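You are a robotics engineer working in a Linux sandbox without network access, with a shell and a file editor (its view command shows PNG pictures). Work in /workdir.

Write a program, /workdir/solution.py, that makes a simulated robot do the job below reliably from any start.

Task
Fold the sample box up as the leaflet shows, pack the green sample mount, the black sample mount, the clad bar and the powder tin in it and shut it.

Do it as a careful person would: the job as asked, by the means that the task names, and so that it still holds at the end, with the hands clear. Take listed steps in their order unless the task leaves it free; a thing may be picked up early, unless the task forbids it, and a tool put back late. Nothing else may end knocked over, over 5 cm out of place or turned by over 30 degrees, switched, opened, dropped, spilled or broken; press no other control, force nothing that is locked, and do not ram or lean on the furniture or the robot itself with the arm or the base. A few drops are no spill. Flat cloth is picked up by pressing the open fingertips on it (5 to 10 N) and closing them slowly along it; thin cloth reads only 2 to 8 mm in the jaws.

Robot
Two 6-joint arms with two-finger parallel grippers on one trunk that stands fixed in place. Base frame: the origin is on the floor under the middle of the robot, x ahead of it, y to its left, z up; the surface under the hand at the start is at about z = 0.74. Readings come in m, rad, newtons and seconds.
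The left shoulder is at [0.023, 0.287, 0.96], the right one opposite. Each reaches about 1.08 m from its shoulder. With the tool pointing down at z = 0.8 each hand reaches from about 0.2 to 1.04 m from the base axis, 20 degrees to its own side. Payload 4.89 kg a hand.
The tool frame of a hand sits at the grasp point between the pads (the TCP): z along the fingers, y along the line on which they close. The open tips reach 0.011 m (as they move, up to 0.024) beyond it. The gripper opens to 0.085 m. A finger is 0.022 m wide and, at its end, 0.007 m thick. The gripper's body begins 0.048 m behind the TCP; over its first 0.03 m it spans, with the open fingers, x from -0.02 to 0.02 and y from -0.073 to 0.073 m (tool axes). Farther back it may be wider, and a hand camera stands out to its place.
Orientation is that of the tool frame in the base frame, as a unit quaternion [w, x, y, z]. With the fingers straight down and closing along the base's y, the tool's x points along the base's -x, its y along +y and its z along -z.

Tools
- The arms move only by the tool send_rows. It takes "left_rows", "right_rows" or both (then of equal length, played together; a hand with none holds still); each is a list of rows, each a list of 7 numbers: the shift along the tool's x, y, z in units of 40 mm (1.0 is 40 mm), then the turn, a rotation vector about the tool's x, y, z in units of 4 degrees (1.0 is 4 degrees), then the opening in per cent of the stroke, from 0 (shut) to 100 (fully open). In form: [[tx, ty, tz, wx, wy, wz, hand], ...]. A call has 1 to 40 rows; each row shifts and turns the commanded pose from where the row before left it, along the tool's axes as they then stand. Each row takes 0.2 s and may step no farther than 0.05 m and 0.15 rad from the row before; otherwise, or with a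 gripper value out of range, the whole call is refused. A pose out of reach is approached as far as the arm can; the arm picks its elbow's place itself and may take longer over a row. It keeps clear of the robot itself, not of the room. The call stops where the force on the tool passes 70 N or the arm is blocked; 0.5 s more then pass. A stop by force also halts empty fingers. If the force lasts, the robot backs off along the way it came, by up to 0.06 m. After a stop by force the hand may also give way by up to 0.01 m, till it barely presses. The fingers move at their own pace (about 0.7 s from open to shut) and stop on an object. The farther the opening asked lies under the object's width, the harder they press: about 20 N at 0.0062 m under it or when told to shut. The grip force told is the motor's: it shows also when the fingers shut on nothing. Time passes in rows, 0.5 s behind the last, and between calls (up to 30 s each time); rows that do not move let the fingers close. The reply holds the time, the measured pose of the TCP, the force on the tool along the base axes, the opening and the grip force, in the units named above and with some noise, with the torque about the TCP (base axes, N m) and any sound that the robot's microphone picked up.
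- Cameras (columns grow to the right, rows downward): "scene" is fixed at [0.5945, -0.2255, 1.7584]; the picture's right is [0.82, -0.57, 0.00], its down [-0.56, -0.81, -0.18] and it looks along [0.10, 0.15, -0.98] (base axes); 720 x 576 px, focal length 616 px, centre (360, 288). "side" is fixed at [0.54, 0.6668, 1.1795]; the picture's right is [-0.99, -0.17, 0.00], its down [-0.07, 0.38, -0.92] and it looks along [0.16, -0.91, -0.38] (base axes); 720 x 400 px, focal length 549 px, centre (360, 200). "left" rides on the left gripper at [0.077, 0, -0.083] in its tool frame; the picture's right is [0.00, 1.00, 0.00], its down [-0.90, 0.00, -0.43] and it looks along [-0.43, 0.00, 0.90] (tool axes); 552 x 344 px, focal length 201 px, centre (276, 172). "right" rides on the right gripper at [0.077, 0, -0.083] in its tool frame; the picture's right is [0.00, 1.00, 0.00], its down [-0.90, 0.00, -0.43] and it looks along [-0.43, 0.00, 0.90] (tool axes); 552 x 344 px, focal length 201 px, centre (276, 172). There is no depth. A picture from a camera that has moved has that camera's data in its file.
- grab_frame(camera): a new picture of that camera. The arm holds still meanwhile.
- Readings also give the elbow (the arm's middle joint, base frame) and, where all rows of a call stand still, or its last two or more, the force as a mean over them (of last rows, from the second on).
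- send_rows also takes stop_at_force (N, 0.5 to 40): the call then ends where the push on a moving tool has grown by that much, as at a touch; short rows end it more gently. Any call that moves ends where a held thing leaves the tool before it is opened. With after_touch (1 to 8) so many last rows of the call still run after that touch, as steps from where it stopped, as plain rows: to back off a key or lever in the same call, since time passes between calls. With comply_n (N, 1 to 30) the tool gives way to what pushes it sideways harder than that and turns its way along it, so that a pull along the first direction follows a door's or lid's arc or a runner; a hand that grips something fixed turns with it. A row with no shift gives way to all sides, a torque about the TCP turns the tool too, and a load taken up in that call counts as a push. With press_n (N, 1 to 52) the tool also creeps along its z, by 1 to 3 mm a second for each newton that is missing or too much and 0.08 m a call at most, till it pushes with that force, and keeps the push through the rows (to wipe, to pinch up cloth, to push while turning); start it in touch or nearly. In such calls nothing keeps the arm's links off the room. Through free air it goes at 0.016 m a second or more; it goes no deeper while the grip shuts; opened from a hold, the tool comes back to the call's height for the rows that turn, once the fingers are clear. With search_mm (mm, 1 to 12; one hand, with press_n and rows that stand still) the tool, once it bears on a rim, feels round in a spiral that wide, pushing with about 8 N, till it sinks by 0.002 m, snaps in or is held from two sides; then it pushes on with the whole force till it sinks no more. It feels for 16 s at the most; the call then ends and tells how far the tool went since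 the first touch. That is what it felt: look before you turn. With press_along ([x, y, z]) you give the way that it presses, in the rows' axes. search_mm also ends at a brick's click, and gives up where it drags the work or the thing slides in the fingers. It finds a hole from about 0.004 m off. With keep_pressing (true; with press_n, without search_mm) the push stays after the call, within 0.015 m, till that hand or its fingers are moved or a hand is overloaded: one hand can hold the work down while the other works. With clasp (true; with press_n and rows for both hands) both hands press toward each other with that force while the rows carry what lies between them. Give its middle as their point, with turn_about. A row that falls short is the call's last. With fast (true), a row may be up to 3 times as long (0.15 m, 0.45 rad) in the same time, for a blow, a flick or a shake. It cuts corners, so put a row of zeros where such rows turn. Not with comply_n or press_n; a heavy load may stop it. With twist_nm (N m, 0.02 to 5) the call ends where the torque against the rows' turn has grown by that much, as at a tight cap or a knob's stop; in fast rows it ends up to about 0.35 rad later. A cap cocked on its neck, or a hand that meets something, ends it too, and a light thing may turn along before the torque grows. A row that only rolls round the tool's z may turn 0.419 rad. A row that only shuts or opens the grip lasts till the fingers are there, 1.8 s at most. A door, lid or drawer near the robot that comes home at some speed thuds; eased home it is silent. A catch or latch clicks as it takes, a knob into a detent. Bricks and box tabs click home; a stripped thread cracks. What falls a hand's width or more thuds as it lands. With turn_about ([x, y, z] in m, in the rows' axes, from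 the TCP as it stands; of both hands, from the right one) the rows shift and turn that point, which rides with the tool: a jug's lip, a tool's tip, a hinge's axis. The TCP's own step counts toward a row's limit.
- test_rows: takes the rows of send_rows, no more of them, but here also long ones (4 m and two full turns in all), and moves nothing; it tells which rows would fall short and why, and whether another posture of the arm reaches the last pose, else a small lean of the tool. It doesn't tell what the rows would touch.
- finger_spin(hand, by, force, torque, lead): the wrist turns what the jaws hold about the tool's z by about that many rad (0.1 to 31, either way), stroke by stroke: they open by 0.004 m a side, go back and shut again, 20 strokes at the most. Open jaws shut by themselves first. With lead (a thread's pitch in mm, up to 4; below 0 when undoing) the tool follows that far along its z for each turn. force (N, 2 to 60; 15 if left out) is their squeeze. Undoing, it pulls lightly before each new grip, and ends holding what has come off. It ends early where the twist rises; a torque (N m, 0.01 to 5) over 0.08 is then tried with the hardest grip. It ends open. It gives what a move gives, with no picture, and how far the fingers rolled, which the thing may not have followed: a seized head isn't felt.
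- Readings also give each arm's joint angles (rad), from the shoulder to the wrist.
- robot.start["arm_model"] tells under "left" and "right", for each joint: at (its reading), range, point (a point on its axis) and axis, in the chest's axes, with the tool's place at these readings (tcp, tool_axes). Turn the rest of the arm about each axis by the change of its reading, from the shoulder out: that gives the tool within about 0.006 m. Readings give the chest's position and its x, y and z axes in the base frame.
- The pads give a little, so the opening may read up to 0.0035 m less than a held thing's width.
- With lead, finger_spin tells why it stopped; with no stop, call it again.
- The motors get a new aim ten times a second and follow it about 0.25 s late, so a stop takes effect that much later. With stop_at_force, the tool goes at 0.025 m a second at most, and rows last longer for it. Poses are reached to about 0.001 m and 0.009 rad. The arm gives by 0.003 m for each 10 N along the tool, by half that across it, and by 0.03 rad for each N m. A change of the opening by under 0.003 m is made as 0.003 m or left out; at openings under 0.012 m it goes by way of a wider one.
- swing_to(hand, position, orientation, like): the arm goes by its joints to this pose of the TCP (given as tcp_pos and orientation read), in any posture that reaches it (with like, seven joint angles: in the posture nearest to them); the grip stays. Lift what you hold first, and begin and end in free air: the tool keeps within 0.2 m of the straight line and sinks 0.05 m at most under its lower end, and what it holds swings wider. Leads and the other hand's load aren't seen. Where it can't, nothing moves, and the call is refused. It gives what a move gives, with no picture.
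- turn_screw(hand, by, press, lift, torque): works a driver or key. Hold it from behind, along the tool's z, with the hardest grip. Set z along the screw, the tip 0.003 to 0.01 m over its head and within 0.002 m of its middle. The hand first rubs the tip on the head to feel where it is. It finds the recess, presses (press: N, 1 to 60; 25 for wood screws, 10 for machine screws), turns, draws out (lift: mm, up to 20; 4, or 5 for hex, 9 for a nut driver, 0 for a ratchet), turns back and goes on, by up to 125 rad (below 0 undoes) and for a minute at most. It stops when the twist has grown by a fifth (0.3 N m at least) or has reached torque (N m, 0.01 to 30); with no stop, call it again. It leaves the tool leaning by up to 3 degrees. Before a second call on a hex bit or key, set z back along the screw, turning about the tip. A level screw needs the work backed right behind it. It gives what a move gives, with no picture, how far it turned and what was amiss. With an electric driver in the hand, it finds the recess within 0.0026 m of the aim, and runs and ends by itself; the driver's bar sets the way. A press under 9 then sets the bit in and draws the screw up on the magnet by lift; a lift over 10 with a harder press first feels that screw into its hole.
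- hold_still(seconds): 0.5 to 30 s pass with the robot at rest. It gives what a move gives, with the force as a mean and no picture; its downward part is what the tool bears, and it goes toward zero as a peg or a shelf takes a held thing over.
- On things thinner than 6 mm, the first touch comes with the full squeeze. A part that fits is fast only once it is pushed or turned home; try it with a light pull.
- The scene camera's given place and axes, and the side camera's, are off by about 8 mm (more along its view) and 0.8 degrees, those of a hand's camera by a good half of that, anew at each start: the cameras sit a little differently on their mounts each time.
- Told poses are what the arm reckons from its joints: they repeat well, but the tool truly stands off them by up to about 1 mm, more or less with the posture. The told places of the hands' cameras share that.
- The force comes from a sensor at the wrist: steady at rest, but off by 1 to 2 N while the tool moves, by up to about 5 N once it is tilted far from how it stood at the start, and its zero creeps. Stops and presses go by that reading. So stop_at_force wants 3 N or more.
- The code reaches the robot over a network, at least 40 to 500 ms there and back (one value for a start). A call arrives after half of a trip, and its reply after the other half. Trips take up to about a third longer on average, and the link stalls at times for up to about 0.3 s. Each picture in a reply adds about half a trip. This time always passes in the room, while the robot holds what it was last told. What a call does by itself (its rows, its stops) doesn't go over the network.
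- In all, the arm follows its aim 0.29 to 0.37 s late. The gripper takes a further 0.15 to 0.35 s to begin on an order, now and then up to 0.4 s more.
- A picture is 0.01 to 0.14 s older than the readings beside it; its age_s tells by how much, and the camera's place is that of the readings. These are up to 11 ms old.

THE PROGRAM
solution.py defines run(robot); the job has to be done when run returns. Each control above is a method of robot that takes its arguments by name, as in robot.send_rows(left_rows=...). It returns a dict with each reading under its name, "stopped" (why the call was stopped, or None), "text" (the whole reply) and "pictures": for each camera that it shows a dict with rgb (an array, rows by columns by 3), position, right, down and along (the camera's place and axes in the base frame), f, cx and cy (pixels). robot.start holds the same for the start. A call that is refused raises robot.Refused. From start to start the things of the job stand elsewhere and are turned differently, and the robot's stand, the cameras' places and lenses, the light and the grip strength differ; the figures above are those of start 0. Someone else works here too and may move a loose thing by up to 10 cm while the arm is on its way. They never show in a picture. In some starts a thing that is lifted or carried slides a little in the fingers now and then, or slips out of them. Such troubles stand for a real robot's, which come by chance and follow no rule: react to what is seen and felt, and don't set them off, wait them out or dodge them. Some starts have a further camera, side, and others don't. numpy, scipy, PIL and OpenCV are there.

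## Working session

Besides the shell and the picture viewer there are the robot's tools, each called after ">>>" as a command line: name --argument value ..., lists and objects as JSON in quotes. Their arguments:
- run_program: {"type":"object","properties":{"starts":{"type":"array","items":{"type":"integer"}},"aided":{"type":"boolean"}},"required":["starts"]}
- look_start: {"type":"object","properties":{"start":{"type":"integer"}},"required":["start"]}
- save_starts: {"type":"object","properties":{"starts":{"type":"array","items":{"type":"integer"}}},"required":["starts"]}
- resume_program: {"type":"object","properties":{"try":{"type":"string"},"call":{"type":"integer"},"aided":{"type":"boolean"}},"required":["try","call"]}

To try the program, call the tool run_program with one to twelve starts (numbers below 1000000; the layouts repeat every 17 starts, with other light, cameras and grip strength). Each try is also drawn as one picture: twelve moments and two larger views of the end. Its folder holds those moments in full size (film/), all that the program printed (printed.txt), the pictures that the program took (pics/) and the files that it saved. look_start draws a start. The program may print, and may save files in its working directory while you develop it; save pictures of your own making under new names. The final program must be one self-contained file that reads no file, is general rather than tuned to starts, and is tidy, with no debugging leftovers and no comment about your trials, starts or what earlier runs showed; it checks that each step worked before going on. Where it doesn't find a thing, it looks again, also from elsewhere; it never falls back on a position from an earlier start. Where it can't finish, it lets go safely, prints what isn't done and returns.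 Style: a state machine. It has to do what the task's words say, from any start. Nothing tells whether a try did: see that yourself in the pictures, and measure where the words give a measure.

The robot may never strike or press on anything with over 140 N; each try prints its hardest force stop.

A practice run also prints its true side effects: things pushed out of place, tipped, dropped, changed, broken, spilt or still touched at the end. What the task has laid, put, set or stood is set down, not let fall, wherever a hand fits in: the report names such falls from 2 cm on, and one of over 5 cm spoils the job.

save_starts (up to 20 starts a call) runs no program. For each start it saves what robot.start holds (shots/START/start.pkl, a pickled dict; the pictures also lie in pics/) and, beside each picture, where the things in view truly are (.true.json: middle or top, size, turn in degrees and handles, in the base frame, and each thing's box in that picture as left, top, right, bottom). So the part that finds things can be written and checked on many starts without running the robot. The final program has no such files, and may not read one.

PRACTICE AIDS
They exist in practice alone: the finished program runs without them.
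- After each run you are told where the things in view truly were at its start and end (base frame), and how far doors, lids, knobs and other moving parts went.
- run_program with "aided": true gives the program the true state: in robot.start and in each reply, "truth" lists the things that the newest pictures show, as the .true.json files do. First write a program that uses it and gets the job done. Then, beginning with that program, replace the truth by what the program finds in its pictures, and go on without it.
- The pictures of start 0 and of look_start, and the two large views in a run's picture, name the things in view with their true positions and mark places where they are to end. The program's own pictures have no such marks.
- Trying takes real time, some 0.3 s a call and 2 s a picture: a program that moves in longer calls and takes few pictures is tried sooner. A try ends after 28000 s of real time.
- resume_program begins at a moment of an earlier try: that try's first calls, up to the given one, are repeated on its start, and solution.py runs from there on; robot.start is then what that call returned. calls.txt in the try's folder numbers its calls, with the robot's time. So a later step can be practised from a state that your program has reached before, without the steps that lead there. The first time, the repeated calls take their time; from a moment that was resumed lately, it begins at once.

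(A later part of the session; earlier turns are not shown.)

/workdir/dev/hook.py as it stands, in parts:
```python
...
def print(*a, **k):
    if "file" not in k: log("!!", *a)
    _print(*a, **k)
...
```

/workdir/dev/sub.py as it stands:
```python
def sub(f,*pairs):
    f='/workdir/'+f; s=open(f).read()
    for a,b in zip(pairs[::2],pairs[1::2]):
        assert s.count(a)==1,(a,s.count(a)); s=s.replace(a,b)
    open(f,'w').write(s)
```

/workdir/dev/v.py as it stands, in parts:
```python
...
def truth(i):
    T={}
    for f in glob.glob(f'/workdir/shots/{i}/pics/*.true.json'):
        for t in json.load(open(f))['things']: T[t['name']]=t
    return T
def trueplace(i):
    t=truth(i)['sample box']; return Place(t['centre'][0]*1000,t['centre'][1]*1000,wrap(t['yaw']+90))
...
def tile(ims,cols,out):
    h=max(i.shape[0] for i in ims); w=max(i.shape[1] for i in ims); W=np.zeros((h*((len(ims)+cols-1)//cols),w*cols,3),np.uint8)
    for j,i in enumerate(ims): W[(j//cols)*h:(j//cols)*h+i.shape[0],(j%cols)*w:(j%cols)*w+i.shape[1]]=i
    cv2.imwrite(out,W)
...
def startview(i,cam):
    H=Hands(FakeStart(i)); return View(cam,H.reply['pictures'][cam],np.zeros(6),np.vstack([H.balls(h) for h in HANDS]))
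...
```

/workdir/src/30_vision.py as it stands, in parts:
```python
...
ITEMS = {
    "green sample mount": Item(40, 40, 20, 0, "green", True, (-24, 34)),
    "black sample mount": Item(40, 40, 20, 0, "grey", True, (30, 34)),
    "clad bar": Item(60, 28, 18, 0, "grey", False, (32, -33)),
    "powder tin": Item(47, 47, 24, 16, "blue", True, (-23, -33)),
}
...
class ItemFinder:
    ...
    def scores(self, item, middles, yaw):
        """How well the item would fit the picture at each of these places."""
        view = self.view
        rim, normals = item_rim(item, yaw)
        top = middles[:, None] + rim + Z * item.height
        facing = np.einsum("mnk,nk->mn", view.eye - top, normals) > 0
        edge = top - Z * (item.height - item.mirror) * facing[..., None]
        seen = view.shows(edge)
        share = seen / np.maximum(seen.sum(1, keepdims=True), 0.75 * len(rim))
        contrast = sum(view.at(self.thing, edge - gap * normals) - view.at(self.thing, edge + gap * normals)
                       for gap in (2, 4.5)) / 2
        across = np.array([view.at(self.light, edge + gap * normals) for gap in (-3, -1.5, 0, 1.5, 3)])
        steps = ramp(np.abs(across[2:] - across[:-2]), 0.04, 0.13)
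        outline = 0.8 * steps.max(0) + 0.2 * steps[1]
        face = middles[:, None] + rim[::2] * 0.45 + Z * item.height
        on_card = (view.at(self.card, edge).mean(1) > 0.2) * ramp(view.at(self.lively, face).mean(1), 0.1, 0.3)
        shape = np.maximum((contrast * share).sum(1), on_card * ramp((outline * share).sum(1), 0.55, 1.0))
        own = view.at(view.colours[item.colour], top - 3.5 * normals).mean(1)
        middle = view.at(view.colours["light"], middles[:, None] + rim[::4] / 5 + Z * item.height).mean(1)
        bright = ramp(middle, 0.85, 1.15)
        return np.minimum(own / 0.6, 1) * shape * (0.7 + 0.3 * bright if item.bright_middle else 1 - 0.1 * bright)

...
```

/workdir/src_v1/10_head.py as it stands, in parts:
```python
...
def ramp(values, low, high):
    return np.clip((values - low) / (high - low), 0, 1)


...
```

```bash
cd /workdir && cat dev/v.py dev/t13.py dev/t12.py dev/t11.py dev/t10.py; ls runs | tail -8; ls shots
```

```text
import sys,glob,json,os,pickle,time
import numpy as np,cv2
np.set_printoptions(precision=2,suppress=True,linewidth=170)
for f in sorted(glob.glob('/workdir/src/*.py')): exec(compile(open(f).read(),f,'exec'))
def pic(path):
    c=json.load(open(path.replace('.png','.json'))); c['rgb']=cv2.imread(path)[:,:,::-1].copy(); return c
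def view(path,err=None,blockers=()):
    v=View(path.split('_')[-1][:-4],pic(path),np.zeros(6) if err is None else err,blockers); v.path=path; return v
def truth(i):
    T={}
    for f in glob.glob(f'/workdir/shots/{i}/pics/*.true.json'):
        for t in json.load(open(f))['things']: T[t['name']]=t
    return T
def trueplace(i):
    t=truth(i)['sample box']; return Place(t['centre'][0]*1000,t['centre'][1]*1000,wrap(t['yaw']+90))
def draw(v,place,folds,k=2,reach=2.5):
    im=cv2.resize(v.rgb.astype(np.uint8)[:,:,::-1],None,fx=k,fy=k,interpolation=cv2.INTER_CUBIC)
    E=expected_edges(v,place,folds); F=find_edges(E,reach); m=edge_misses([F],place,folds); ok={(i,f) for i,f,x in zip(F.index,F.face,m) if abs(x)<1}
    for i,f,kind,p in zip(E.index,E.face,E.kind,E.pixel):
        cv2.circle(im,tuple(np.round(((p+0.5)*k-0.5)*8).astype(int)),10,[(0,160,0),(255,120,0),(0,220,220)][kind] if (i,f) in ok else [(0,0,255),(255,0,255),(0,120,255)][kind],-1,cv2.LINE_AA,3)
    return im
def tile(ims,cols,out):
    h=max(i.shape[0] for i in ims); w=max(i.shape[1] for i in ims); W=np.zeros((h*((len(ims)+cols-1)//cols),w*cols,3),np.uint8)
    for j,i in enumerate(ims): W[(j//cols)*h:(j//cols)*h+i.shape[0],(j%cols)*w:(j%cols)*w+i.shape[1]]=i
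    cv2.imwrite(out,W)
class FakeStart:
    def __init__(s,i): s.start=pickle.load(open(f'/workdir/shots/{i}/start.pkl','rb'))
def startview(i,cam):
    H=Hands(FakeStart(i)); return View(cam,H.reply['pictures'][cam],np.zeros(6),np.vstack([H.balls(h) for h in HANDS]))
exec(open('/workdir/dev/hook.py').read().split('KINDS =')[1].split('_print =')[0].join(['KINDS =','']))
def state(run,n): return rich(pickle.load(open(f'/workdir/runs/{run}/state_{n}.pkl','rb')))
def picfiles(run):
    calls=[l.split() for l in open(f'/workdir/runs/{run}/calls.txt')]
    ns=[int(c[0]) for c in calls if 'grab_frame' in c]
    fs=[f for f in sorted(glob.glob(f'/workdir/runs/{run}/pics/*.png'),key=lambda f:int(os.path.basename(f).split('_')[0])) if not os.path.basename(f).startswith('000')]
    return dict(zip(ns[len(ns)-len(fs):],fs))
def shots(run):
    out={}
    p=f'/workdir/runs/{run}/shots.pkl'
    if os.path.exists(p):
        f=open(p,'rb')
        while True:
            try: d=pickle.load(f); out[d['n']]=d
            except EOFError: break
    return out
def runviews(run,ns,S):
    out=[]; P=picfiles(run); B=shots(run)
    for n in ns:
        f=P[n]; c=f.split('_')[-1][:-4]
        out.append(view(f,S['errors'][c],B[n]['balls'] if n in B else ()))
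    return out

def truefolds(d):
    T=d['truth']; F={}
    for n in PANELS:
        t=T.get('sample box '+n.replace('wing','lid wing').replace('flap','lid flap'))
        F[n]=t['now'] if t and 'now' in t else d['folds'][n]
    if F['lid']>80: F['back wall']=89.; F['left wing']=F['right wing']=87.
    return F
def looks(run):
    """groups of consecutive pictures"""
    B=shots(run); P=picfiles(run); out=[]
    for n in sorted(B):
        if out and out[-1][-1]==n-1: out[-1].append(n)
        else: out.append([n])
    return [g for g in out if B[g[-1]]['camera']=='scene' and B[g[0]]['box'] and any(np.any(e) for e in B[g[0]]['errors'].values())]
_C={}
def getlook(run,g):
    if run not in _C: _C[run]=shots(run),picfiles(run)
    B,P=_C[run]; V=[view(P[n],B[n]['errors'][B[n]['camera']],B[n]['balls']) for n in g]; d=B[g[-1]]; t=d['truth']['sample box']
    return V,Place(t['centre'][0]*1000,t['centre'][1]*1000,wrap(t['yaw']+90)),truefolds(d),d
def short(n): return "".join(w[0] for w in n.split()) if n!='flap' else 'fl'
exec(open('/workdir/dev/v.py').read())
# per picture with items#: true score near the truth, best false score elsewhere
import re
def report(tag,v,T,F,tr,wide):
    I=ItemFinder(v,T,F); P={n:Place(tr[n]['centre'][0]*1000,tr[n]['centre'][1]*1000,tr[n]['yaw']) for n in ITEMS if n in tr}; out=[]
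    for n,p in P.items():
        if I.in_sight(item_points(n,p)[-24:]).mean()<0.9 or (not wide and np.linalg.norm((p.origin-v.eye)[:2])>130): continue
        f,s=I.locate(n,spots_round(p,9,3)); out.append(f"{n[:2]}{'*' if np.abs(T.from_table(p.origin)).max()<80 else ''} {s:.2f}/{np.linalg.norm(f.origin-p.origin):.0f}")
    if wide:
        sp=table_grid(4,0,(400,950),(-540,330)).reshape(-1,3)
        for p in P.values(): sp=sp[np.linalg.norm(sp-p.origin,axis=1)>30]
        sc={}; loc=I.locate
        def L(n,s):
            r=loc(n,s); sc[n]=max(sc.get(n,(0,(0,0))),(r[1],tuple(r[0]))); return r
        I.locate=L; t0=time.time(); I.search(ITEMS,sp)
        out+=['| false']+[f"{n[:2]} {s:.2f}@{p[0]:.0f},{p[1]:.0f}" for n,(s,p) in sc.items() if s>0.25]+[f'{time.time()-t0:.1f}s']
    print(tag,*out)
for run in sys.argv[1:]:
    if run.isdigit():
        i=int(run); v=startview(i,'scene'); T=fit_box([v],search_box(v,FLAT,trueplace(i),30,trueplace(i).yaw+np.arange(-3,4,3)),FLAT).place
        e=calibrate([v],[T]); 
        def mis(er):
            v.correct(er); return edge_misses([ed],trueplace(i),FLAT)
        er=np.zeros(6)
        for r in (16,12,8,5,2.5):
            v.correct(er); ed=find_edges(expected_edges(v,trueplace(i),FLAT),r); er,_=settle(mis,er,np.zeros(6),vec(8,8,16,.8,.8,.8),r/3)
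        v.correct(er); report(f's{i}',v,trueplace(i),FLAT,truth(i),True); continue
    last=None
    for l in open(f'runs/{run}/log.txt'):
        m=re.match(r'   items#(\d+) (\w+)',l)
        if m and int(m[1]) in shots(run):
            V,T,F,d=getlook(run,[int(m[1])]); key=str([d['truth'].get(n,{}).get('centre') for n in ITEMS])+m[2]
            if key!=last and np.any(d['errors']['scene']): report(f'{run[-2:]} {m[1]} {m[2][0]}',V[0],T,F,d['truth'],m[2]=='scene')
            last=key
exec(open('/workdir/dev/v.py').read())
import re
for run in sys.argv[1:]:
  U={}
  for l in open(f'runs/{run}/log.txt'):
    m=re.match(r'   look#(\d+) ',l)
    if m: U[int(m[1])]=re.findall(r' (\w+) -?\d+/',l)
  for g in looks(run):
    names=[n for u in U.get(g[-1],[]) for n in PANELS if short(n)==u]
    if not names or len(names)>3: continue
    V,T,F,d=getlook(run,g)
    if 'back wall' in names and F['back wall']<5: F['back wall']=45
    f=fit_box(V,T,F); out=[]
    for n in names:
        a=np.arange(-40 if 'ear' in n else 0,126,5.)
        def sc(x):
            tr={**F,n:x}; tot=0
            for v in V:
                e=expected_edges(v,f.place,tr); m=edge_misses([find_edges(e,3)],f.place,tr); tot+=(1-ramp(np.abs(m),1,3)).sum()-0.4*len(e.index)
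            return tot
        s=np.array([sc(x) for x in a]); b=s.argmax(); far=np.abs(a-F[n])>14
        g2=fit_box(V,f.place,{**F,n:a[b]},[n])
        out.append(f"{short(n)} {F[n]:.0f}: {a[b]:.0f}>{g2.folds[n]:.0f} lead {s[~far].max()-s[far].max():.0f}@{a[far][s[far].argmax()]:.0f} vs0 {s[~far].max()-s[a==0][0]:.0f}")
    print(run[-2:],g[-1],f'm {f.match:.2f}',(f.place.origin-T.origin)[:2].round(1),' | '.join(out))
exec(open('/workdir/dev/v.py').read())
run=sys.argv[1]; ims=[]
for g in looks(run):
    if str(g[-1]) in sys.argv[2:]:
        V,T,F,d=getlook(run,g); f=fit_box(V,T,F)
        for v in V:
            if v.camera!='scene': ims.append(draw(v,f.place,F,1.4))
            else:
                c=(v.pixels(f.place.to_table((50,0,0)))*2).astype(int); x=max(0,c[0]-386); y=max(0,c[1]-240); ims.append(draw(v,f.place,F,2)[y:y+481,x:x+772])
tile(ims,3,'pics/m.png')
exec(open('/workdir/dev/v.py').read())
run=sys.argv[1]
for g in looks(run):
    V,T,F,d=getlook(run,g)
    if max(F.values())<20: continue
    t0=time.time(); f=fit_box(V,Place(T.x+2,T.y-2,T.yaw+1),F)
    print(g[-1],len(g),f'm {f.match:.2f} d {f.doubt:.2f}',(f.place.origin-T.origin)[:2].round(1),f'{f.place.yaw-T.yaw:.1f}',' '.join(f'{short(n)}{v:.0f}' for n,v in F.items() if abs(v)>5 and 'ear' not in n),f'{time.time()-t0:.1f}s')
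037_start8
038_start2
039_start2
039_start4
040_start13
040_start2
040_start4
040_start8
0
1
10
11
12
13
14
15
16
2
3
4
5
6
7
8
9
```

View /workdir/start0/pics/000_scene.png

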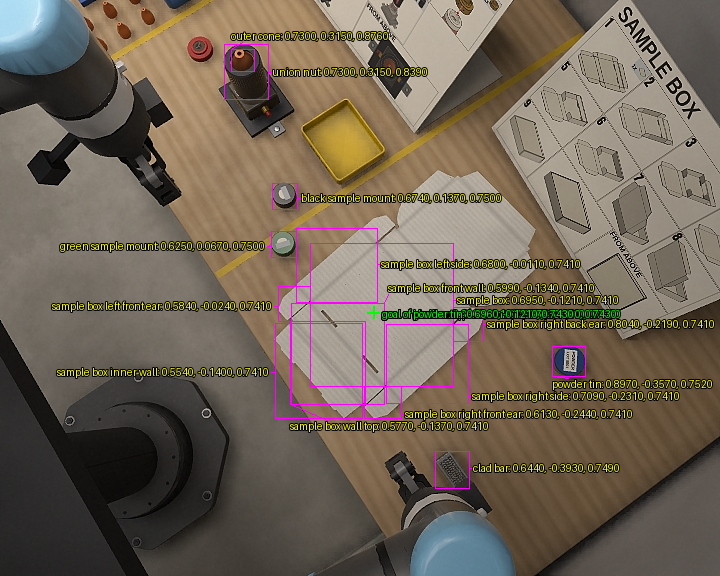

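>>> save_starts --starts '[17,18,19,20,21,22,23,24,25,26,27,28,29,30,31,32,33]'

```text
shots/17: start.pkl, pics/000_scene.true.json, pics/000_right.true.json, pics/000_left.true.json, pics/000_side.true.json
shots/18: start.pkl, pics/000_scene.true.json, pics/000_right.true.json, pics/000_left.true.json, pics/000_side.true.json
shots/19: start.pkl, pics/000_scene.true.json, pics/000_right.true.json, pics/000_left.true.json, pics/000_side.true.json
shots/20: start.pkl, pics/000_scene.true.json, pics/000_right.true.json, pics/000_left.true.json, pics/000_side.true.json
shots/21: start.pkl, pics/000_scene.true.json, pics/000_right.true.json, pics/000_left.true.json, pics/000_side.true.json
shots/22: start.pkl, pics/000_scene.true.json, pics/000_right.true.json, pics/000_left.true.json, pics/000_side.true.json
shots/23: start.pkl, pics/000_scene.true.json, pics/000_right.true.json, pics/000_left.true.json, pics/000_side.true.json
shots/24: start.pkl, pics/000_scene.true.json, pics/000_right.true.json, pics/000_left.true.json, pics/000_side.true.json
shots/25: start.pkl, pics/000_scene.true.json, pics/000_right.true.json, pics/000_left.true.json, pics/000_side.true.json
shots/26: start.pkl, pics/000_scene.true.json, pics/000_right.true.json, pics/000_left.true.json, pics/000_side.true.json
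shots/27: start.pkl, pics/000_scene.true.json, pics/000_right.true.json, pics/000_left.true.json, pics/000_side.true.json
shots/28: start.pkl, pics/000_scene.true.json, pics/000_right.true.json, pics/000_left.true.json, pics/000_side.true.json
shots/29: start.pkl, pics/000_scene.true.json, pics/000_right.true.json, pics/000_left.true.json, pics/000_side.true.json
shots/30: start.pkl, pics/000_scene.true.json, pics/000_right.true.json, pics/000_left.true.json, pics/000_side.true.json
shots/31: start.pkl, pics/000_scene.true.json, pics/000_right.true.json, pics/000_left.true.json, pics/000_side.true.json
shots/32: start.pkl, pics/000_scene.true.json, pics/000_right.true.json, pics/000_left.true.json, pics/000_side.true.json
shots/33: start.pkl, pics/000_scene.true.json, pics/000_right.true.json, pics/000_left.true.json, pics/000_side.true.json
```

```bash
cd /workdir && cp -r src src_v2 && (python3 dev/t13.py 0 1 2 3 4 5 6 7 8 > /tmp/a.txt & python3 dev/t13.py 9 10 11 12 13 14 15 16 > /tmp/b.txt; wait; cat /tmp/a.txt /tmp/b.txt)
```

```text
s0 gr 0.89/0 bl 0.87/2 cl 0.76/3 po 0.83/3 | false bl 0.35@942,128 cl 0.50@756,293 1.2s
s1 gr 0.97/2 cl 0.91/3 po 0.73/0 | false bl 0.38@944,124 cl 0.48@757,292 1.3s
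s2 gr 0.91/2 bl 0.84/1 cl 0.98/4 po 0.77/4 | false bl 0.34@590,236 cl 0.52@579,230 1.4s
s3 gr 0.93/1 bl 0.80/0 cl 0.91/3 po 0.76/2 | false bl 0.32@756,181 cl 0.50@804,192 0.9s
s4 gr 0.97/3 bl 0.94/1 cl 0.93/1 po 0.89/2 | false bl 0.36@844,75 cl 0.52@604,243 1.6s
s5 gr 0.95/1 bl 0.86/1 cl 0.98/2 po 0.79/1 | false gr 0.37@514,-342 bl 0.36@942,127 cl 0.53@756,294 0.9s
s6 gr 0.91/2 bl 0.77/2 cl 0.94/2 po 0.74/1 | false bl 0.33@804,208 cl 0.54@811,220 1.1s
s7 cl 0.90/2 po 0.62/2 | false bl 0.36@840,126 cl 0.61@634,230 1.3s
s8 gr 0.92/2 bl 0.78/1 po 0.74/2 | false bl 0.36@842,123 cl 0.50@602,292 1.3s
s9 gr 0.67/5 bl 0.63/3 cl 0.64/2 po 0.80/1 | false bl 0.35@944,124 cl 0.43@941,135 0.8s
s10 gr 0.97/2 bl 0.76/1 cl 0.97/1 po 0.80/0 | false gr 0.39@678,288 bl 0.40@603,96 cl 0.43@464,-520 po 0.32@673,283 1.6s
s11 bl 0.82/1 cl 0.90/3 po 1.00/3 | false bl 0.37@948,-428 cl 0.40@836,39 1.5s
s12 gr 0.94/2 bl 0.68/2 cl 0.82/3 po 0.79/2 | false bl 0.40@945,-67 cl 0.46@940,-79 1.7s
s13 gr 0.90/1 bl 0.56/2 cl 0.92/3 po 0.72/3 | false bl 0.35@655,239 cl 0.50@660,250 1.3s
s14 gr 0.95/2 bl 0.86/2 po 0.75/1 | false bl 0.36@892,77 cl 0.62@648,242 1.3s
s15 gr 0.96/2 bl 0.66/0 cl 0.92/3 po 0.74/3 | false gr 0.28@558,296 bl 0.30@588,200 cl 0.57@594,164 1.0s
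s16 gr 0.98/1 bl 0.86/1 cl 0.90/4 po 0.90/2 | false bl 0.37@942,127 cl 0.53@698,292 0.8s
```

```bash
cd /workdir && python3 - <<'E'
exec(open('dev/sub.py').read())
sub('src/30_vision.py',
"""        shape = np.maximum((contrast * share).sum(1), on_card * ramp((outline * share).sum(1), 0.55, 1.0))
""",
"""        weakest = np.sort(np.where(seen, contrast, 0.5), 1)[:, :6].mean(1)
        shape = np.maximum(0.75 * (contrast * share).sum(1) + 0.25 * weakest,
                           on_card * ramp((outline * share).sum(1), 0.55, 1.0))
""")
E
(python3 dev/t13.py $(seq 0 16) > /tmp/a.txt & python3 dev/t13.py $(seq 17 33) > /tmp/b.txt; wait; cat /tmp/a.txt /tmp/b.txt | sed 's/ [0-9.]*s$//')
```

```text
s0 gr 0.87/1 bl 0.84/2 cl 0.58/3 po 0.80/3 | false bl 0.26@942,128 cl 0.37@648,-428
s1 gr 0.96/2 cl 0.88/3 po 0.68/1 | false bl 0.29@944,124 cl 0.39@756,-483
s2 gr 0.89/2 bl 0.83/1 cl 0.97/4 po 0.74/2 | false bl 0.25@590,236 cl 0.40@580,232
s3 gr 0.92/1 bl 0.77/0 cl 0.88/3 po 0.73/1 | false cl 0.36@804,192
s4 gr 0.96/3 bl 0.92/1 cl 0.90/1 po 0.86/3 | false bl 0.27@844,76 cl 0.53@788,330
s5 gr 0.94/1 bl 0.83/1 cl 0.97/2 po 0.76/1 | false gr 0.31@514,-342 bl 0.27@942,128 cl 0.39@755,294
s6 gr 0.88/3 bl 0.74/2 cl 0.93/2 po 0.72/1 | false bl 0.30@727,96 cl 0.42@812,222
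s7 cl 0.89/2 po 0.56/3 | false bl 0.27@840,126 cl 0.52@634,231
s8 gr 0.90/2 bl 0.75/1 po 0.73/2 | false bl 0.27@842,123 cl 0.37@602,292
s9 gr 0.51/5 bl 0.59/2 cl 0.48/2 po 0.78/1 | false bl 0.26@944,124 cl 0.32@941,135
s10 gr 0.96/2 bl 0.72/0 cl 0.97/1 po 0.78/0 | false gr 0.34@678,288 bl 0.37@603,96 cl 0.32@464,-521 po 0.28@674,282
s11 bl 0.81/1 cl 0.89/3 po 1.00/3 | false bl 0.28@948,-428 cl 0.30@836,39
s12 gr 0.92/3 bl 0.58/2 cl 0.79/3 po 0.76/1 | false bl 0.34@724,232 cl 0.40@728,242
s13 gr 0.89/1 bl 0.53/1 cl 0.91/2 po 0.69/3 | false bl 0.32@655,239 cl 0.49@660,250
s14 gr 0.94/2 bl 0.85/2 po 0.73/2 | false bl 0.27@892,77 cl 0.50@817,180
s15 gr 0.95/2 bl 0.62/1 cl 0.89/2 po 0.72/2 | false cl 0.44@594,164
s16 gr 0.97/1 bl 0.84/1 cl 0.86/4 po 0.89/2 | false bl 0.28@846,241 cl 0.41@700,292
s17 gr 0.88/0 bl 0.76/1 po 0.78/3 | false gr 0.25@838,-420 bl 0.38@720,-312 cl 0.37@713,-304
s18 gr 0.92/3 bl 0.78/0 cl 0.98/0 po 0.72/0 | false bl 0.25@942,126 cl 0.39@702,294
s19 bl 0.59/0 cl 0.79/5 po 0.64/2 | false gr 0.29@752,96 bl 0.26@770,320 cl 0.49@694,-504
s20 gr 0.93/2 bl 0.81/1 cl 0.96/2 po 0.80/2 | false bl 0.28@568,227 cl 0.50@570,240
s21 gr 0.95/3 bl 0.83/1 cl 0.91/1 po 0.81/3 | false bl 0.29@901,-386 cl 0.32@912,-392
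s22 gr 0.94/0 bl 0.77/1 cl 0.73/4 po 0.69/1 | false bl 0.28@942,122 cl 0.38@698,290
s23 gr 0.95/3 cl 0.92/2 po 0.70/1 | false bl 0.25@944,74 cl 0.43@523,-514
s24 gr 0.96/0 bl 0.64/1 cl 0.83/4 po 0.66/2 | false bl 0.28@842,124 cl 0.33@854,120
s25 bl 0.02/18 po 0.01/15 | false gr 0.68@587,174 bl 0.69@533,89 cl 0.51@445,-12 po 0.79@730,-333
s26 gr 0.92/4 bl 0.78/3 cl 0.95/2 po 0.75/1 | false bl 0.29@597,164 cl 0.56@601,179
s27 gr 0.97/2 bl 0.74/0 cl 0.97/1 po 0.78/1 | false bl 0.28@940,-164 cl 0.31@596,116
s28 gr 0.89/2 bl 0.74/0 cl 0.75/4 po 1.00/3 | false bl 0.28@949,-428 cl 0.38@616,178
s29 gr 0.93/3 cl 0.92/3 po 0.67/1 | false bl 0.28@926,-456 cl 0.31@840,86
s30 gr 0.93/1 bl 0.68/1 cl 0.97/2 po 0.77/2 | false bl 0.35@724,183 cl 0.64@728,196
s31 bl 0.82/1 cl 0.62/3 po 0.81/1 | false bl 0.42@462,-350 cl 0.48@648,242
s32 gr 0.97/2 bl 0.82/2 cl 0.80/3 po 0.74/1 | false bl 0.28@764,-504 cl 0.53@660,153
s33 gr 0.97/1 bl 0.68/0 cl 0.75/4 po 0.71/2 | false bl 0.29@942,123 cl 0.33@937,135
```

```bash
cd /workdir && python3 - <<'E'
exec(open('dev/v.py').read())
ims=[startview(i,'scene').rgb.astype(np.uint8)[:,:,::-1] for i in (25,30,9,13)]
tile(ims,2,'pics/m.png')
print(trueplace(25),trueplace(8), {n:truth(25)[n]['centre'] for n in ITEMS if n in truth(25)})
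E
```

```text
Place(x=570.0, y=-135.0, yaw=13.0) Place(x=570.0, y=-135.0, yaw=13.0) {'green sample mount': [0.594, 0.137, 0.75], 'black sample mount': [0.541, 0.054, 0.75], 'clad bar': [0.534, -0.432, 0.749], 'powder tin': [0.74, -0.37, 0.752]}
```

View /workdir/pics/m.png

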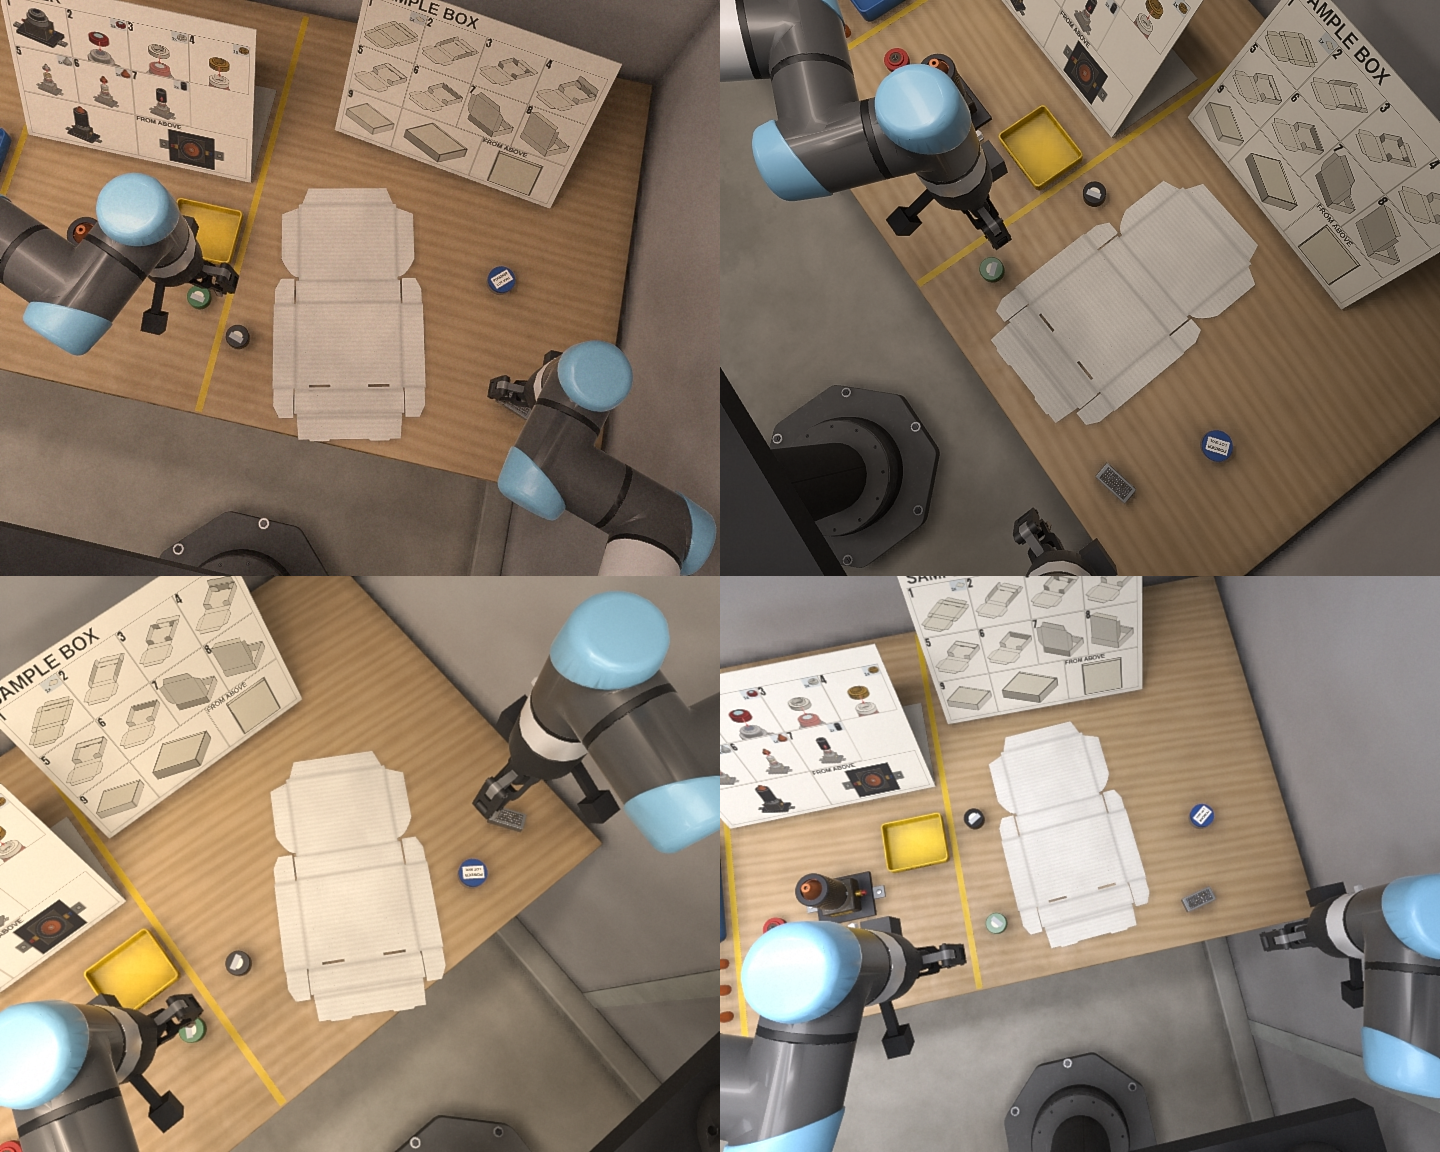

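```bash
cd /workdir && (python3 dev/t13.py 040_start2 040_start13 039_start4 > /tmp/a.txt & python3 dev/t13.py 040_start4 040_start8 > /tmp/b.txt; wait; cat /tmp/a.txt /tmp/b.txt | sed 's/ [0-9.]*s$//')
```

```text
t2 13 s gr 0.90/2 bl 0.82/2 cl 0.97/2 po 0.73/0 | false cl 0.38@807,242
t2 17 l bl 0.81/1
t2 26 l bl 0.77/1
t2 375 s gr 0.89/2 bl 0.74/2 cl 0.96/2 po 0.72/0 | false cl 0.38@807,242
t2 377 l gr 0.86/1
t2 386 l gr* 0.78/3
t2 388 s gr* 0.97/1 bl 0.75/2 cl 0.97/2 po 0.72/0 | false cl 0.39@807,242
t2 390 l bl 0.82/1
t2 399 l gr* 1.00/1 bl* 0.78/2
t2 401 s gr* 0.96/1 bl* 0.98/1 cl 0.97/2 po 0.72/0 | false cl 0.38@807,242
t2 403 r cl 0.89/2
t2 412 r gr* 0.96/2 bl* 0.50/3 cl* 0.59/2
t2 414 s gr* 0.96/1 bl* 0.94/1 cl* 0.70/6 po 0.72/0 | false cl 0.39@807,242
t2 416 l
t2 420 s gr* 0.96/1 bl* 0.92/3 cl* 0.71/6 po 0.72/0 | false cl 0.38@807,242
t2 424 r po 0.91/0
t2 433 r po 0.89/1
t2 435 s gr* 0.96/1 bl* 0.93/1 cl* 0.72/6 po 0.74/1 | false cl 0.38@807,242
t2 437 l
t2 441 s gr* 0.96/1 bl* 0.94/1 cl* 0.70/6 po 0.74/1 | false cl 0.38@807,242
t2 443 r po 0.93/0
t2 452 r gr* 1.00/0 po* 0.98/2
t2 455 s gr* 0.96/1 bl* 0.93/1 cl* 0.83/6 po* 0.87/0 | false cl 0.38@807,242
t2 458 l
13 13 s gr 0.90/1 bl 0.60/1 cl 0.91/2 po 0.70/0 | false cl 0.32@700,292
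13 17 l gr 0.79/0
13 26 l gr 0.78/1
13 28 s gr 0.88/0 bl 0.60/1 cl 0.91/2 po 0.70/0 | false cl 0.32@700,292
13 30 l bl 0.85/0
13 32 s gr 0.88/0 bl 0.60/2 cl 0.91/2 po 0.69/0 | false cl 0.33@700,293
13 37 l bl 0.86/1
13 39 s gr 0.88/0 bl 0.61/1 cl 0.91/2 po 0.70/0 | false cl 0.32@700,292
13 44 l bl 0.84/1
13 46 s gr 0.88/0 bl 0.60/1 cl 0.91/2 po 0.70/0 | false bl 0.25@940,126 cl 0.33@700,293
13 51 l bl 0.84/1
t4 13 s gr 0.92/2 bl 0.79/1 cl 0.90/1 po 0.85/1 | false bl 0.28@904,5 cl 0.40@600,244
t4 17 r cl 0.96/2
t4 26 r cl 0.96/1 po 0.87/1
t4 29 s gr 0.92/2 bl 0.79/1 cl 0.67/2 po 0.86/1 | false bl 0.28@904,5 cl 0.40@600,244
t4 31 l gr 0.95/1 bl 0.86/1
t4 40 l bl 0.83/2
t4 301 s bl 0.94/2 | false bl 0.27@904,5 cl 0.36@456,-228
t4 448 l gr 0.85/0 bl 0.91/2
t4 457 l gr* 0.76/2
t4 459 s gr* 0.98/1 bl 0.87/2 cl 0.66/0 po 0.86/1 | false bl 0.27@904,5 cl 0.40@600,244
t4 461 l bl 0.89/2
t4 470 l gr* 1.00/1 bl* 0.76/2
t4 472 s gr* 0.98/1 bl* 1.00/2 cl 0.67/0 po 0.87/1 | false bl 0.28@904,5 cl 0.40@600,244
t4 474 r po 0.95/1
t4 483 r gr* 1.00/1 po* 1.00/1
t8 13 s gr 0.89/2 bl 0.74/2 cl 0.94/2 po 0.70/1 | false bl 0.28@840,126 cl 0.38@654,292
t8 353 l gr 0.96/0 bl 0.86/1
t8 362 l gr* 0.87/3
t8 364 s gr* 0.97/1 bl 0.73/1 cl 0.95/2 po 0.72/1 | false bl 0.26@840,126 cl 0.38@654,292
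t8 366 l bl 0.89/1
t8 375 l gr* 1.00/1 bl* 0.86/3
t8 378 s gr* 0.97/1 bl* 1.00/2 cl 0.95/2 po 0.71/0 | false bl 0.27@840,126 cl 0.38@654,292
t8 382 r cl 0.74/2
t8 391 r cl 0.71/3
t8 393 s gr* 0.97/1 bl* 1.00/2 cl 0.91/2 po 0.72/1 | false bl 0.27@840,126 cl 0.38@654,292
t8 397 r cl 0.75/2
t8 406 r cl* 0.87/11
t8 408 s gr* 0.96/1 bl* 1.00/2 cl* 0.88/1 po 0.71/0 | false bl 0.27@840,126 cl 0.33@598,292
t8 410 r po 0.98/0
t8 419 r gr* 1.00/2 cl* 0.85/2 po* 0.97/2
t8 421 s gr* 0.96/1 bl* 1.00/2 cl* 0.80/6 po* 0.93/2 | false bl 0.37@565,-220 cl 0.37@507,-152
```

```bash
cd /workdir && awk '/next \(.lock_front/{f=1} f{print} /next \(.(place|crease)/{if(f) exit}' runs/040_start4/log.txt | grep -v 'cheat match' | cut -c1-190 | head -70; echo; awk '/next \(.lock_front/{f=1} f{print} /next \(.(place|crease)/{if(f) exit}' runs/040_start8/log.txt | grep -v 'cheat match' | cut -c1-190 | head -45
```

```text
== after #262 next ('lock_front',) box [ 529.3 -143.3   -2. ] cpu 34 true lf:1 lbe:90 ls:89 rbe:92 rs:89 fw:52 rfe:89 lfe:86 wt:57 iw:25
#263 490s  |l F[ 0  2 47] |r [-98.4  0.3 96.1] e[-0.8 0.3 0. ] F[-1 1 1] o63.7 
   look#266 match 0.70 doubt 0.09 moved [-0.2  0. ] -0.1 miss [-0.9  0.8] -0.0
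#267 492s  |l F[ 0  2 47] |r [-83.9  0.  43.8] e[0.6 0. -0.2] F[-1 1 1] o63.7 
#268 494s  |l F[ 1  2 46] |r [-67.4 -0.3 43.7] e[0.2 -0.3 -0.3] F[-2 1 0] o63.7 fw:57
#269 496s  |l F[ 1  2 46] |r [-52.8 -0.1 44.5] e[-0.3 -0.1 0.5] F[-4 1 2] o61.9 fw:83 lfe:89
#270 498s  |l F[ 1  2 46] |r [-59.5 -0.6 41.5] e[0.1 -0.6 0.4] F[-3 1 2] o47.9 
#271 500s  |l F[ 1  2 46] |r [-59.1 -0.6 35.1] e[0.5 -0.5 0. ] F[-2 1 1] o42.0 fw:85 wt:70 iw:27
#272 501s  |l F[ 1  2 46] |r [-61.2 -0.5 28. ] e[-0.1 -0.5 0.4] F[-1 2 2] o36.7 stopped in row 3 (right hand): the held thing left the tool; the comma wt:86 iw:33
#273 502s  |l F[ 1  2 46] |r [-61.1 -0.5 28.4] e[-0.1 -0.4 0.8] F[-1 -2 0] o36.7 
#274 504s  |l F[ 1  2 46] |r [-63.2  0.6 22.6] e[0.2 0.6 2.5] F[-1 0 4] o31.1 fw:88 wt:93 iw:37
#275 505s  |l F[ 1  2 46] |r [-65.4  0.9 17.8] e[1. 0.9 1.7] F[2 0 4] o26.2 wt:97 iw:45
#276 507s  |l F[ 1  2 46] |r [-68.3  0.6 16.6] e[0.5 0.6 2.5] F[0 -1 4] o19.9 iw:58
#277 509s  |l F[ 0  2 47] |r [-68.8  0.8 16.1] e[3.9 0.8 2.3] F[11 0 4] o19.2 iw:61
#278 510s  |l F[ 0  2 47] |r [-68.9  0.8 16.2] e[3.8 0.8 0.9] F[9 2 -1] o18.9 
#279 511s  |l F[-1  2 47] |r [-69.1  0.8 16.2] e[3.6 0.8 -0.6] F[10 2 -4] o18.9 
#280 512s  |l F[-1  2 47] |r [-69.2  0.8 16.2] e[3.5 0.8 -2.1] F[11 3 -9] o18.9 wt:95
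#281 513s  |l F[-2  2 47] |r [-69.6  1.2 16.4] e[3.1 1.1 -3.4] F[11  3 -12] o18.9 iw:63
#282 514s  |l F[-2  2 47] |r [-70.4  1.1 17. ] e[2.4 0.9 -4.3] F[9  3 -13] o18.5 
#283 515s  |l F[-3  1 48] |r [-70.9  0.9 18.8] e[1.9 0.7 -4. ] F[8  3 -13] o17.8 wt:93 iw:65
#284 516s  |l F[-3  1 47] |r [-71.2  0.3 20.4] e[1.7 0.2 -3.9] F[8  3 -12] o17.1 
#285 517s  |l F[-3  1 47] |r [-71.6  0.2 22.1] e[1.4 0.1 -3.7] F[6  2 -12] o16.4 
#286 518s  |l F[-3  2 47] |r [-72.  0.  24.2] e[0.9 -0. -3. ] F[5  1 -10] o15.7 
#287 520s  |l F[-3  1 47] |r [-72.4  0.1 25.6] e[0.5 0.1 -3.1] F[3  1 -10] o15.0 
#288 521s  |l F[-3  1 48] |r [-72.4  0.1 26. ] e[0.5 0.1 -4.2] F[5  1 -14] o15.0 
#289 522s  |l F[-3  1 48] |r [-72.  0.1 27. ] e[0.9 0.1 -4.7] F[6  2 -15] o14.7 
#290 523s  |l F[-3  1 49] |r [-72.  0.2 28. ] e[1.  0.2 -5.2] F[6  2 -15] o14.7 
#291 524s  |l F[-3  1 50] |r [-72.  0.2 29.2] e[1.  0.2 -5.5] F[7  2 -16] o14.7 bw:2
!! lock_front: the inner wall does not come round
#292 527s  |l [30.3 44.8 35.8] e[-3.3 3. -4.8] F[0 1 0] o0.0 iw:67
#293 529s  |r [-72.5 -0.  35.8] e[0.1 0.3 0.3] F[-1 0 2] o28.3 bw:0 fw:78 wt:77 iw:45
#294 532s  |r [-73.5  0.7 59.5] e[-0.9 1.1 -0.2] F[0 0 0] o28.3 fw:52 rfe:88 lfe:86 wt:57 iw:38
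#295 537s  |l [-217.6 539.  236.7] e[1. 2.8 0.9] F[0 0 0] o0.0 |r [-212.8 -222.9 236.3] e[-1.  1.2 0.5] F[0 1 0] o0.0 
#296 538s  |l [-217.8 536.4 235.7] e[0.4 0.3 -0.1] F[0 1 0] o0.0 
#298 542s  |l [23.2 200. 108.6] e[-0.4 0.1 0.7] F[-1 1 0] o0.0 |r [35.2 -199.8 108.5] e[-1.2 0.1 0.6] F[-1 0 0] o0.0 
   look#301 match 0.81 doubt 0.18 moved [-0.7 -0.5] 0.1 miss [-1.1  0.3] 0.3 ls 88/89 rs 87/89 fw 54/52 wt 65/57 iw 27/38
   items#301 scene green [587. 112.   0.] miss 2.2 powde [ 740.5 -423.5    0. ] miss 0.7 black [512.5  70.5   0. ] miss 1.6 clad  [ 811.5 -370.   111. ] miss 0.5
== after #301 next ('lock_front',) box [ 530.8 -143.4   -1.8] cpu 44 true lf:1 lbe:90 ls:89 rbe:91 rs:89 fw:52 rfe:88 lfe:86 wt:57 iw:38
#302 553s  |l [23. 200.4 101.1] e[-0.9 0.5 0.5] F[0 1 0] o0.0 |r [35. -199.7 101.7] e[-1.2 0.2 1.1] F[0 0 0] o0.0 
#303 555s  |l [34.3 44.8 60.7] e[-0.8 -0.1 0.7] F[0 0 0] o0.0 
   look#306 match 0.70 doubt 0.07 moved [-0.   0.8] -0.2 miss [-0.2  1.4] 0.1
#307 558s  |l [34.9 45.2 9.4] e[-0.2 0.2 0.4] F[0 0 0] o0.0 
#308 560s pkp |l [35.1 45.3 3.6] e[-0.1 0.2 -5.4] F[-12  7 47] o0.0 
#309 562s pkp |l [35.1 45.2 3.7] e[1.9 0.9 18.8] F[2 -3 48] o0.0 
#310 565s  |l F[ 2 -2 48] |r [-98.4  0.6 97.6] e[-0.8 0.7 1.5] F[-1 1 1] o63.7 
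   look#313 match 0.67 doubt 0.09 moved [ 0.4 -0.6] 0.1 miss [-0.7  0.8] 0.2
#314 568s  |l F[ 1 -2 48] |r [-84.4  0.8 44. ] e[0.1 0.7 0. ] F[-1 1 1] o63.7 
#315 571s  |l F[ 1 -2 48] |r [-67.4  0.4 44.1] e[0.1 0.5 0. ] F[-2 1 1] o64.0 fw:57
#316 573s  |l F[ 2 -2 48] |r [-53.  0.1 44.3] e[-0.5 0.1 0.3] F[-4 1 3] o61.9 fw:83 lfe:89
#317 574s  |l F[ 1 -2 48] |r [-59.2  0.3 41.3] e[0.5 0.3 0.2] F[-3 2 0] o47.6 rfe:90
#318 576s  |l F[ 1 -2 48] |r [-59.  0.4 34.7] e[0.5 0.4 -0.4] F[-3 2 0] o42.3 fw:86 wt:60
#319 578s  |l F[ 1 -2 48] |r [-61.  -0.2 27.2] e[0. -0.2 -0.4] F[-1 1 1] o36.4 wt:76 iw:45
#320 579s  |l F[ 1 -2 48] |r [-62.3  0.8 21.4] e[1.1 0.7 1.3] F[-2 -1 0] o31.1 stopped in row 2 (right hand): the held thing left the tool; the comma fw:89 wt:83 iw:49
#321 580s  |l F[ 1 -2 48] |r [-63.3  0.2 20.7] e[0.2 0.1 0.6] F[0 2 2] o31.1 wt:85
#322 582s  |l F[ 1 -2 48] |r [-66.5 -0.6 16.8] e[0. -0.6 0.8] F[2 1 3] o25.5 fw:87 wt:88 iw:59
#323 584s  |l F[ 1 -2 48] |r [-68.5 -0.7 14.9] e[0.4 -0.6 0.9] F[1 1 4] o19.6 wt:93 iw:65
#324 586s  |l F[ 0 -2 48] |r [-69.3 -0.5 15.1] e[3.4 -0.5 1.3] F[9 1 3] o17.8 wt:89 iw:72
#325 587s  |l F[ 0 -1 48] |r [-69.5 -0.4 15.1] e[3. -0.4 -0.2] F[10 1 0] o17.8 
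#326 588s  |l F[ 0 -2 49] |r [-69.7 -0.4 15.2] e[2.9 -0.3 -1.6] F[8 3 -5] o17.8 iw:74
#327 589s  |l F[-1 -1 49] |r [-70.6 -0.5 15.3] e[2.1 -0.5 -3. ] F[9 3 -7] o16.8 wt:83 iw:80
#328 590s  |l F[-1 -1 49] |r [-71.6 -0.4 16. ] e[1.2 -0.4 -3.7] F[9  3 -11] o15.0 wt:78 iw:90
#329 592s  |l F[ 0 -2 48] |r [-73.6 -0.4 16.8] e[-0.6 -0.4 -4.4] F[2 2 -8] o9.1 fw:90 wt:71 iw:109
#330 594s  |l F[ 0 -1 48] |r [-73.7 -0.7 17.2] e[-0.6 -0.7 -4.7] F[0 0 0] o29.7 wt:78 iw:100
#331 596s  |l F[-1 -1 49] |r [-73.2 -0.2 13.2] e[-0.2 -0.2 0.3] F[-1 0 0] o29.7 
#332 598s  |l F[ 0 -2 48] |r [-73.7 -0.5 12.2] e[-0.6 -0.5 -0.5] F[-3 0 1] o9.5 wt:80
#333 599s  |l F[ 0 -2 48] |r [-73.6 -0.5 12.1] e[-0.5 -0.5 0.9] F[-4 0 5] o9.5 
#334 600s  |l F[ 0 -2 48] |r [-73.6 -0.5 12.1] e[-0.5 -0.5 2.4] F[-5 0 8] o9.5 
#335 601s  |l F[ 1 -2 47] |r [-73.5 -0.5 12.1] e[-0.4 -0.5 3.9] F[-6 0 15] o9.5 
#336 602s  |l F[ 0 -1 48] |r [-73.5 -0.5 12.1] e[-0.4 -0.5 5.4] F[-5 -3 14] o9.5 heard: click, click 
#337 605s  |l F[ 0 -1 49] |r [-73.1 -0.7 12.7] e[-0. -0.7 5.3] F[0 0 0] o29.7 

== after #164 next ('lock_front',) box [ 518.2 -150.     8.4] cpu 28 true rfe:89 iw:24 wt:57 fw:52 rs:90 lfe:89 rbe:91 ls:89 lbe:91
#165 370s  |l F[ 0  1 49] |r [-97.7 -0.6 96.5] e[-0.2 -0.5 0.5] F[0 0 1] o63.5 
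   look#168 match 0.72 doubt 0.09 moved [-0.2 -0.1] -0.1 miss [-1.  -0.1] 0.3
#169 374s  |l F[ 0  1 48] |r [-83.9  0.5 43.7] e[0.7 0.5 -0.3] F[0 -1 0] o63.5 
#170 376s  |l F[ 0  1 49] |r [-67.9  0.3 43.2] e[-0.3 0.4 -0.9] F[-2 -2 1] o64.0 fw:56
#171 378s  |l F[ 1  1 48] |r [-53.1  0.7 43.9] e[-0.4 0.6 -0.1] F[-4 -1 3] o62.0 fw:84
#172 380s  |l F[ 0  1 48] |r [-59.5  0.5 41.2] e[0.1 0.4 0.1] F[-2 0 2] o47.5 
#173 381s  |l F[ 0  1 49] |r [-59.6  0.2 34.2] e[-0.2 0.2 -0.8] F[-1 -1 2] o40.8 iw:26 wt:71 fw:87
#174 383s  |l F[ 0  0 48] |r [-61.2  0.5 27.3] e[-0.2 0.5 -0.2] F[-1 0 2] o36.0 iw:31 wt:87 fw:89
#175 385s  |l F[ 0  1 48] |r [-63.3  0.7 20.2] e[0.2 0.6 0.2] F[0 0 5] o30.7 iw:37 wt:96
#176 387s  |l F[ 1  1 48] |r [-65.6  0.6 17.4] e[0.8 0.5 1.4] F[1 -1 6] o25.3 iw:46 wt:98
#177 389s  |l F[ 1  0 48] |r [-68.2  0.6 16. ] e[0.9 0.6 1.9] F[0 0 7] o20.0 iw:58
#178 391s  |l F[ 0  1 49] |r [-69.1  0.6 15.8] e[3.6 0.6 2. ] F[9 -1 6] o19.2 iw:62 wt:95
#179 393s  |l F[ 0  1 49] |r [-69.3  0.7 15.8] e[3.4 0.6 0.5] F[10 -1 2] o18.7 
#180 394s  |l F[-1  1 49] |r [-69.4  0.8 15.9] e[3.2 0.7 -0.9] F[11 0 1] o18.7 iw:64
#181 395s  |l F[-1  1 49] |r [-69.5  0.8 15.9] e[3.1 0.8 -2.4] F[11 3 0] o18.7 wt:93
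#182 396s  |l F[-2  1 49] |r [-69.8  0.6 15.9] e[2.8 0.6 -3.9] F[12 3 -5] o18.5 iw:67
#183 397s  |l F[-1  1 49] |r [-71.2  0.7 16.8] e[1.6 0.7 -4.4] F[7 2 -3] o16.0 iw:83 wt:82
#184 399s  |l F[-1  0 49] |r [-73.8  0.5 18.2] e[-0.7 0.4 -4.5] F[-2 1 -5] o9.2 iw:109 wt:71
#185 402s  |l F[-1  0 48] |r [-73.5  0.3 18.9] e[-0.4 0.3 -4.5] F[0 -1 2] o29.5 iw:101 wt:78
#186 403s  |l F[-1  0 49] |r [-73.  0.3 12.6] e[0.1 0.3 -0.3] F[-1 0 1] o29.5 
#187 406s  |l F[-1  0 49] |r [-73.9 -0.  12. ] e[-0.8 -0.1 -0.7] F[-2 -2 1] o9.5 wt:80
#188 407s  |l F[ 0  0 48] |r [-73.9 -0.  12. ] e[-0.8 -0.1 0.8] F[-3 0 2] o9.5 
#189 408s  |l F[ 0  0 48] |r [-73.9 -0.  12. ] e[-0.8 -0.1 2.3] F[-3 -4 8] o9.5 
#190 409s  |l F[ 0  0 48] |r [-73.8 -0.  12. ] e[-0.7 -0.1 3.8] F[-4 -4 11] o9.5 heard: click, click 
#191 412s  |l F[ 0  0 49] |r [-73.5 -0.1 12.7] e[-0.5 -0.1 3.7] F[-1 -1 1] o30.5 iw:99
#192 414s  |l F[ 0  0 49] |r [-72.7 -0.1 69.8] e[0.3 -0.1 -0.2] F[0 0 0] o30.5 
#193 416s  |l F[ 0  0 48] |r [-72.3  0.  47.9] e[-0.3 -0. -0.1] F[-1 0 1] o0.0 
#194 418s pkp |l F[ 1  0 48] |r [-70.6  0.3 41.1] e[1.3 0.3 -6.9] F[-2 -2 26] o0.0 iw:87 wt:92 fw:91
#195 420s  |l F[ 0  0 48] |r [-74.3 -1.1 70.9] e[-2.2 -1.  0.9] F[-1 0 1] o0.0 fw:89
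#196 422s  |l F[ 0  0 48] |r [-41.4 -21.5 90.9] e[-1.4 -1.4 0.9] F[0 0 0] o0.0 
   look#199 match 0.74 doubt 0.12 moved [-0.7 -0.1] -0.2 miss [-0.6  0.7] 0.2 fw 90/89
== after #199 next ('crease', 'right wing') box [ 517.7 -150.4    8.2] cpu 30 true rfe:90 iw:87 wt:92 fw:89 rs:90 lfe:90 rbe:91 ls:90 lbe:91
```

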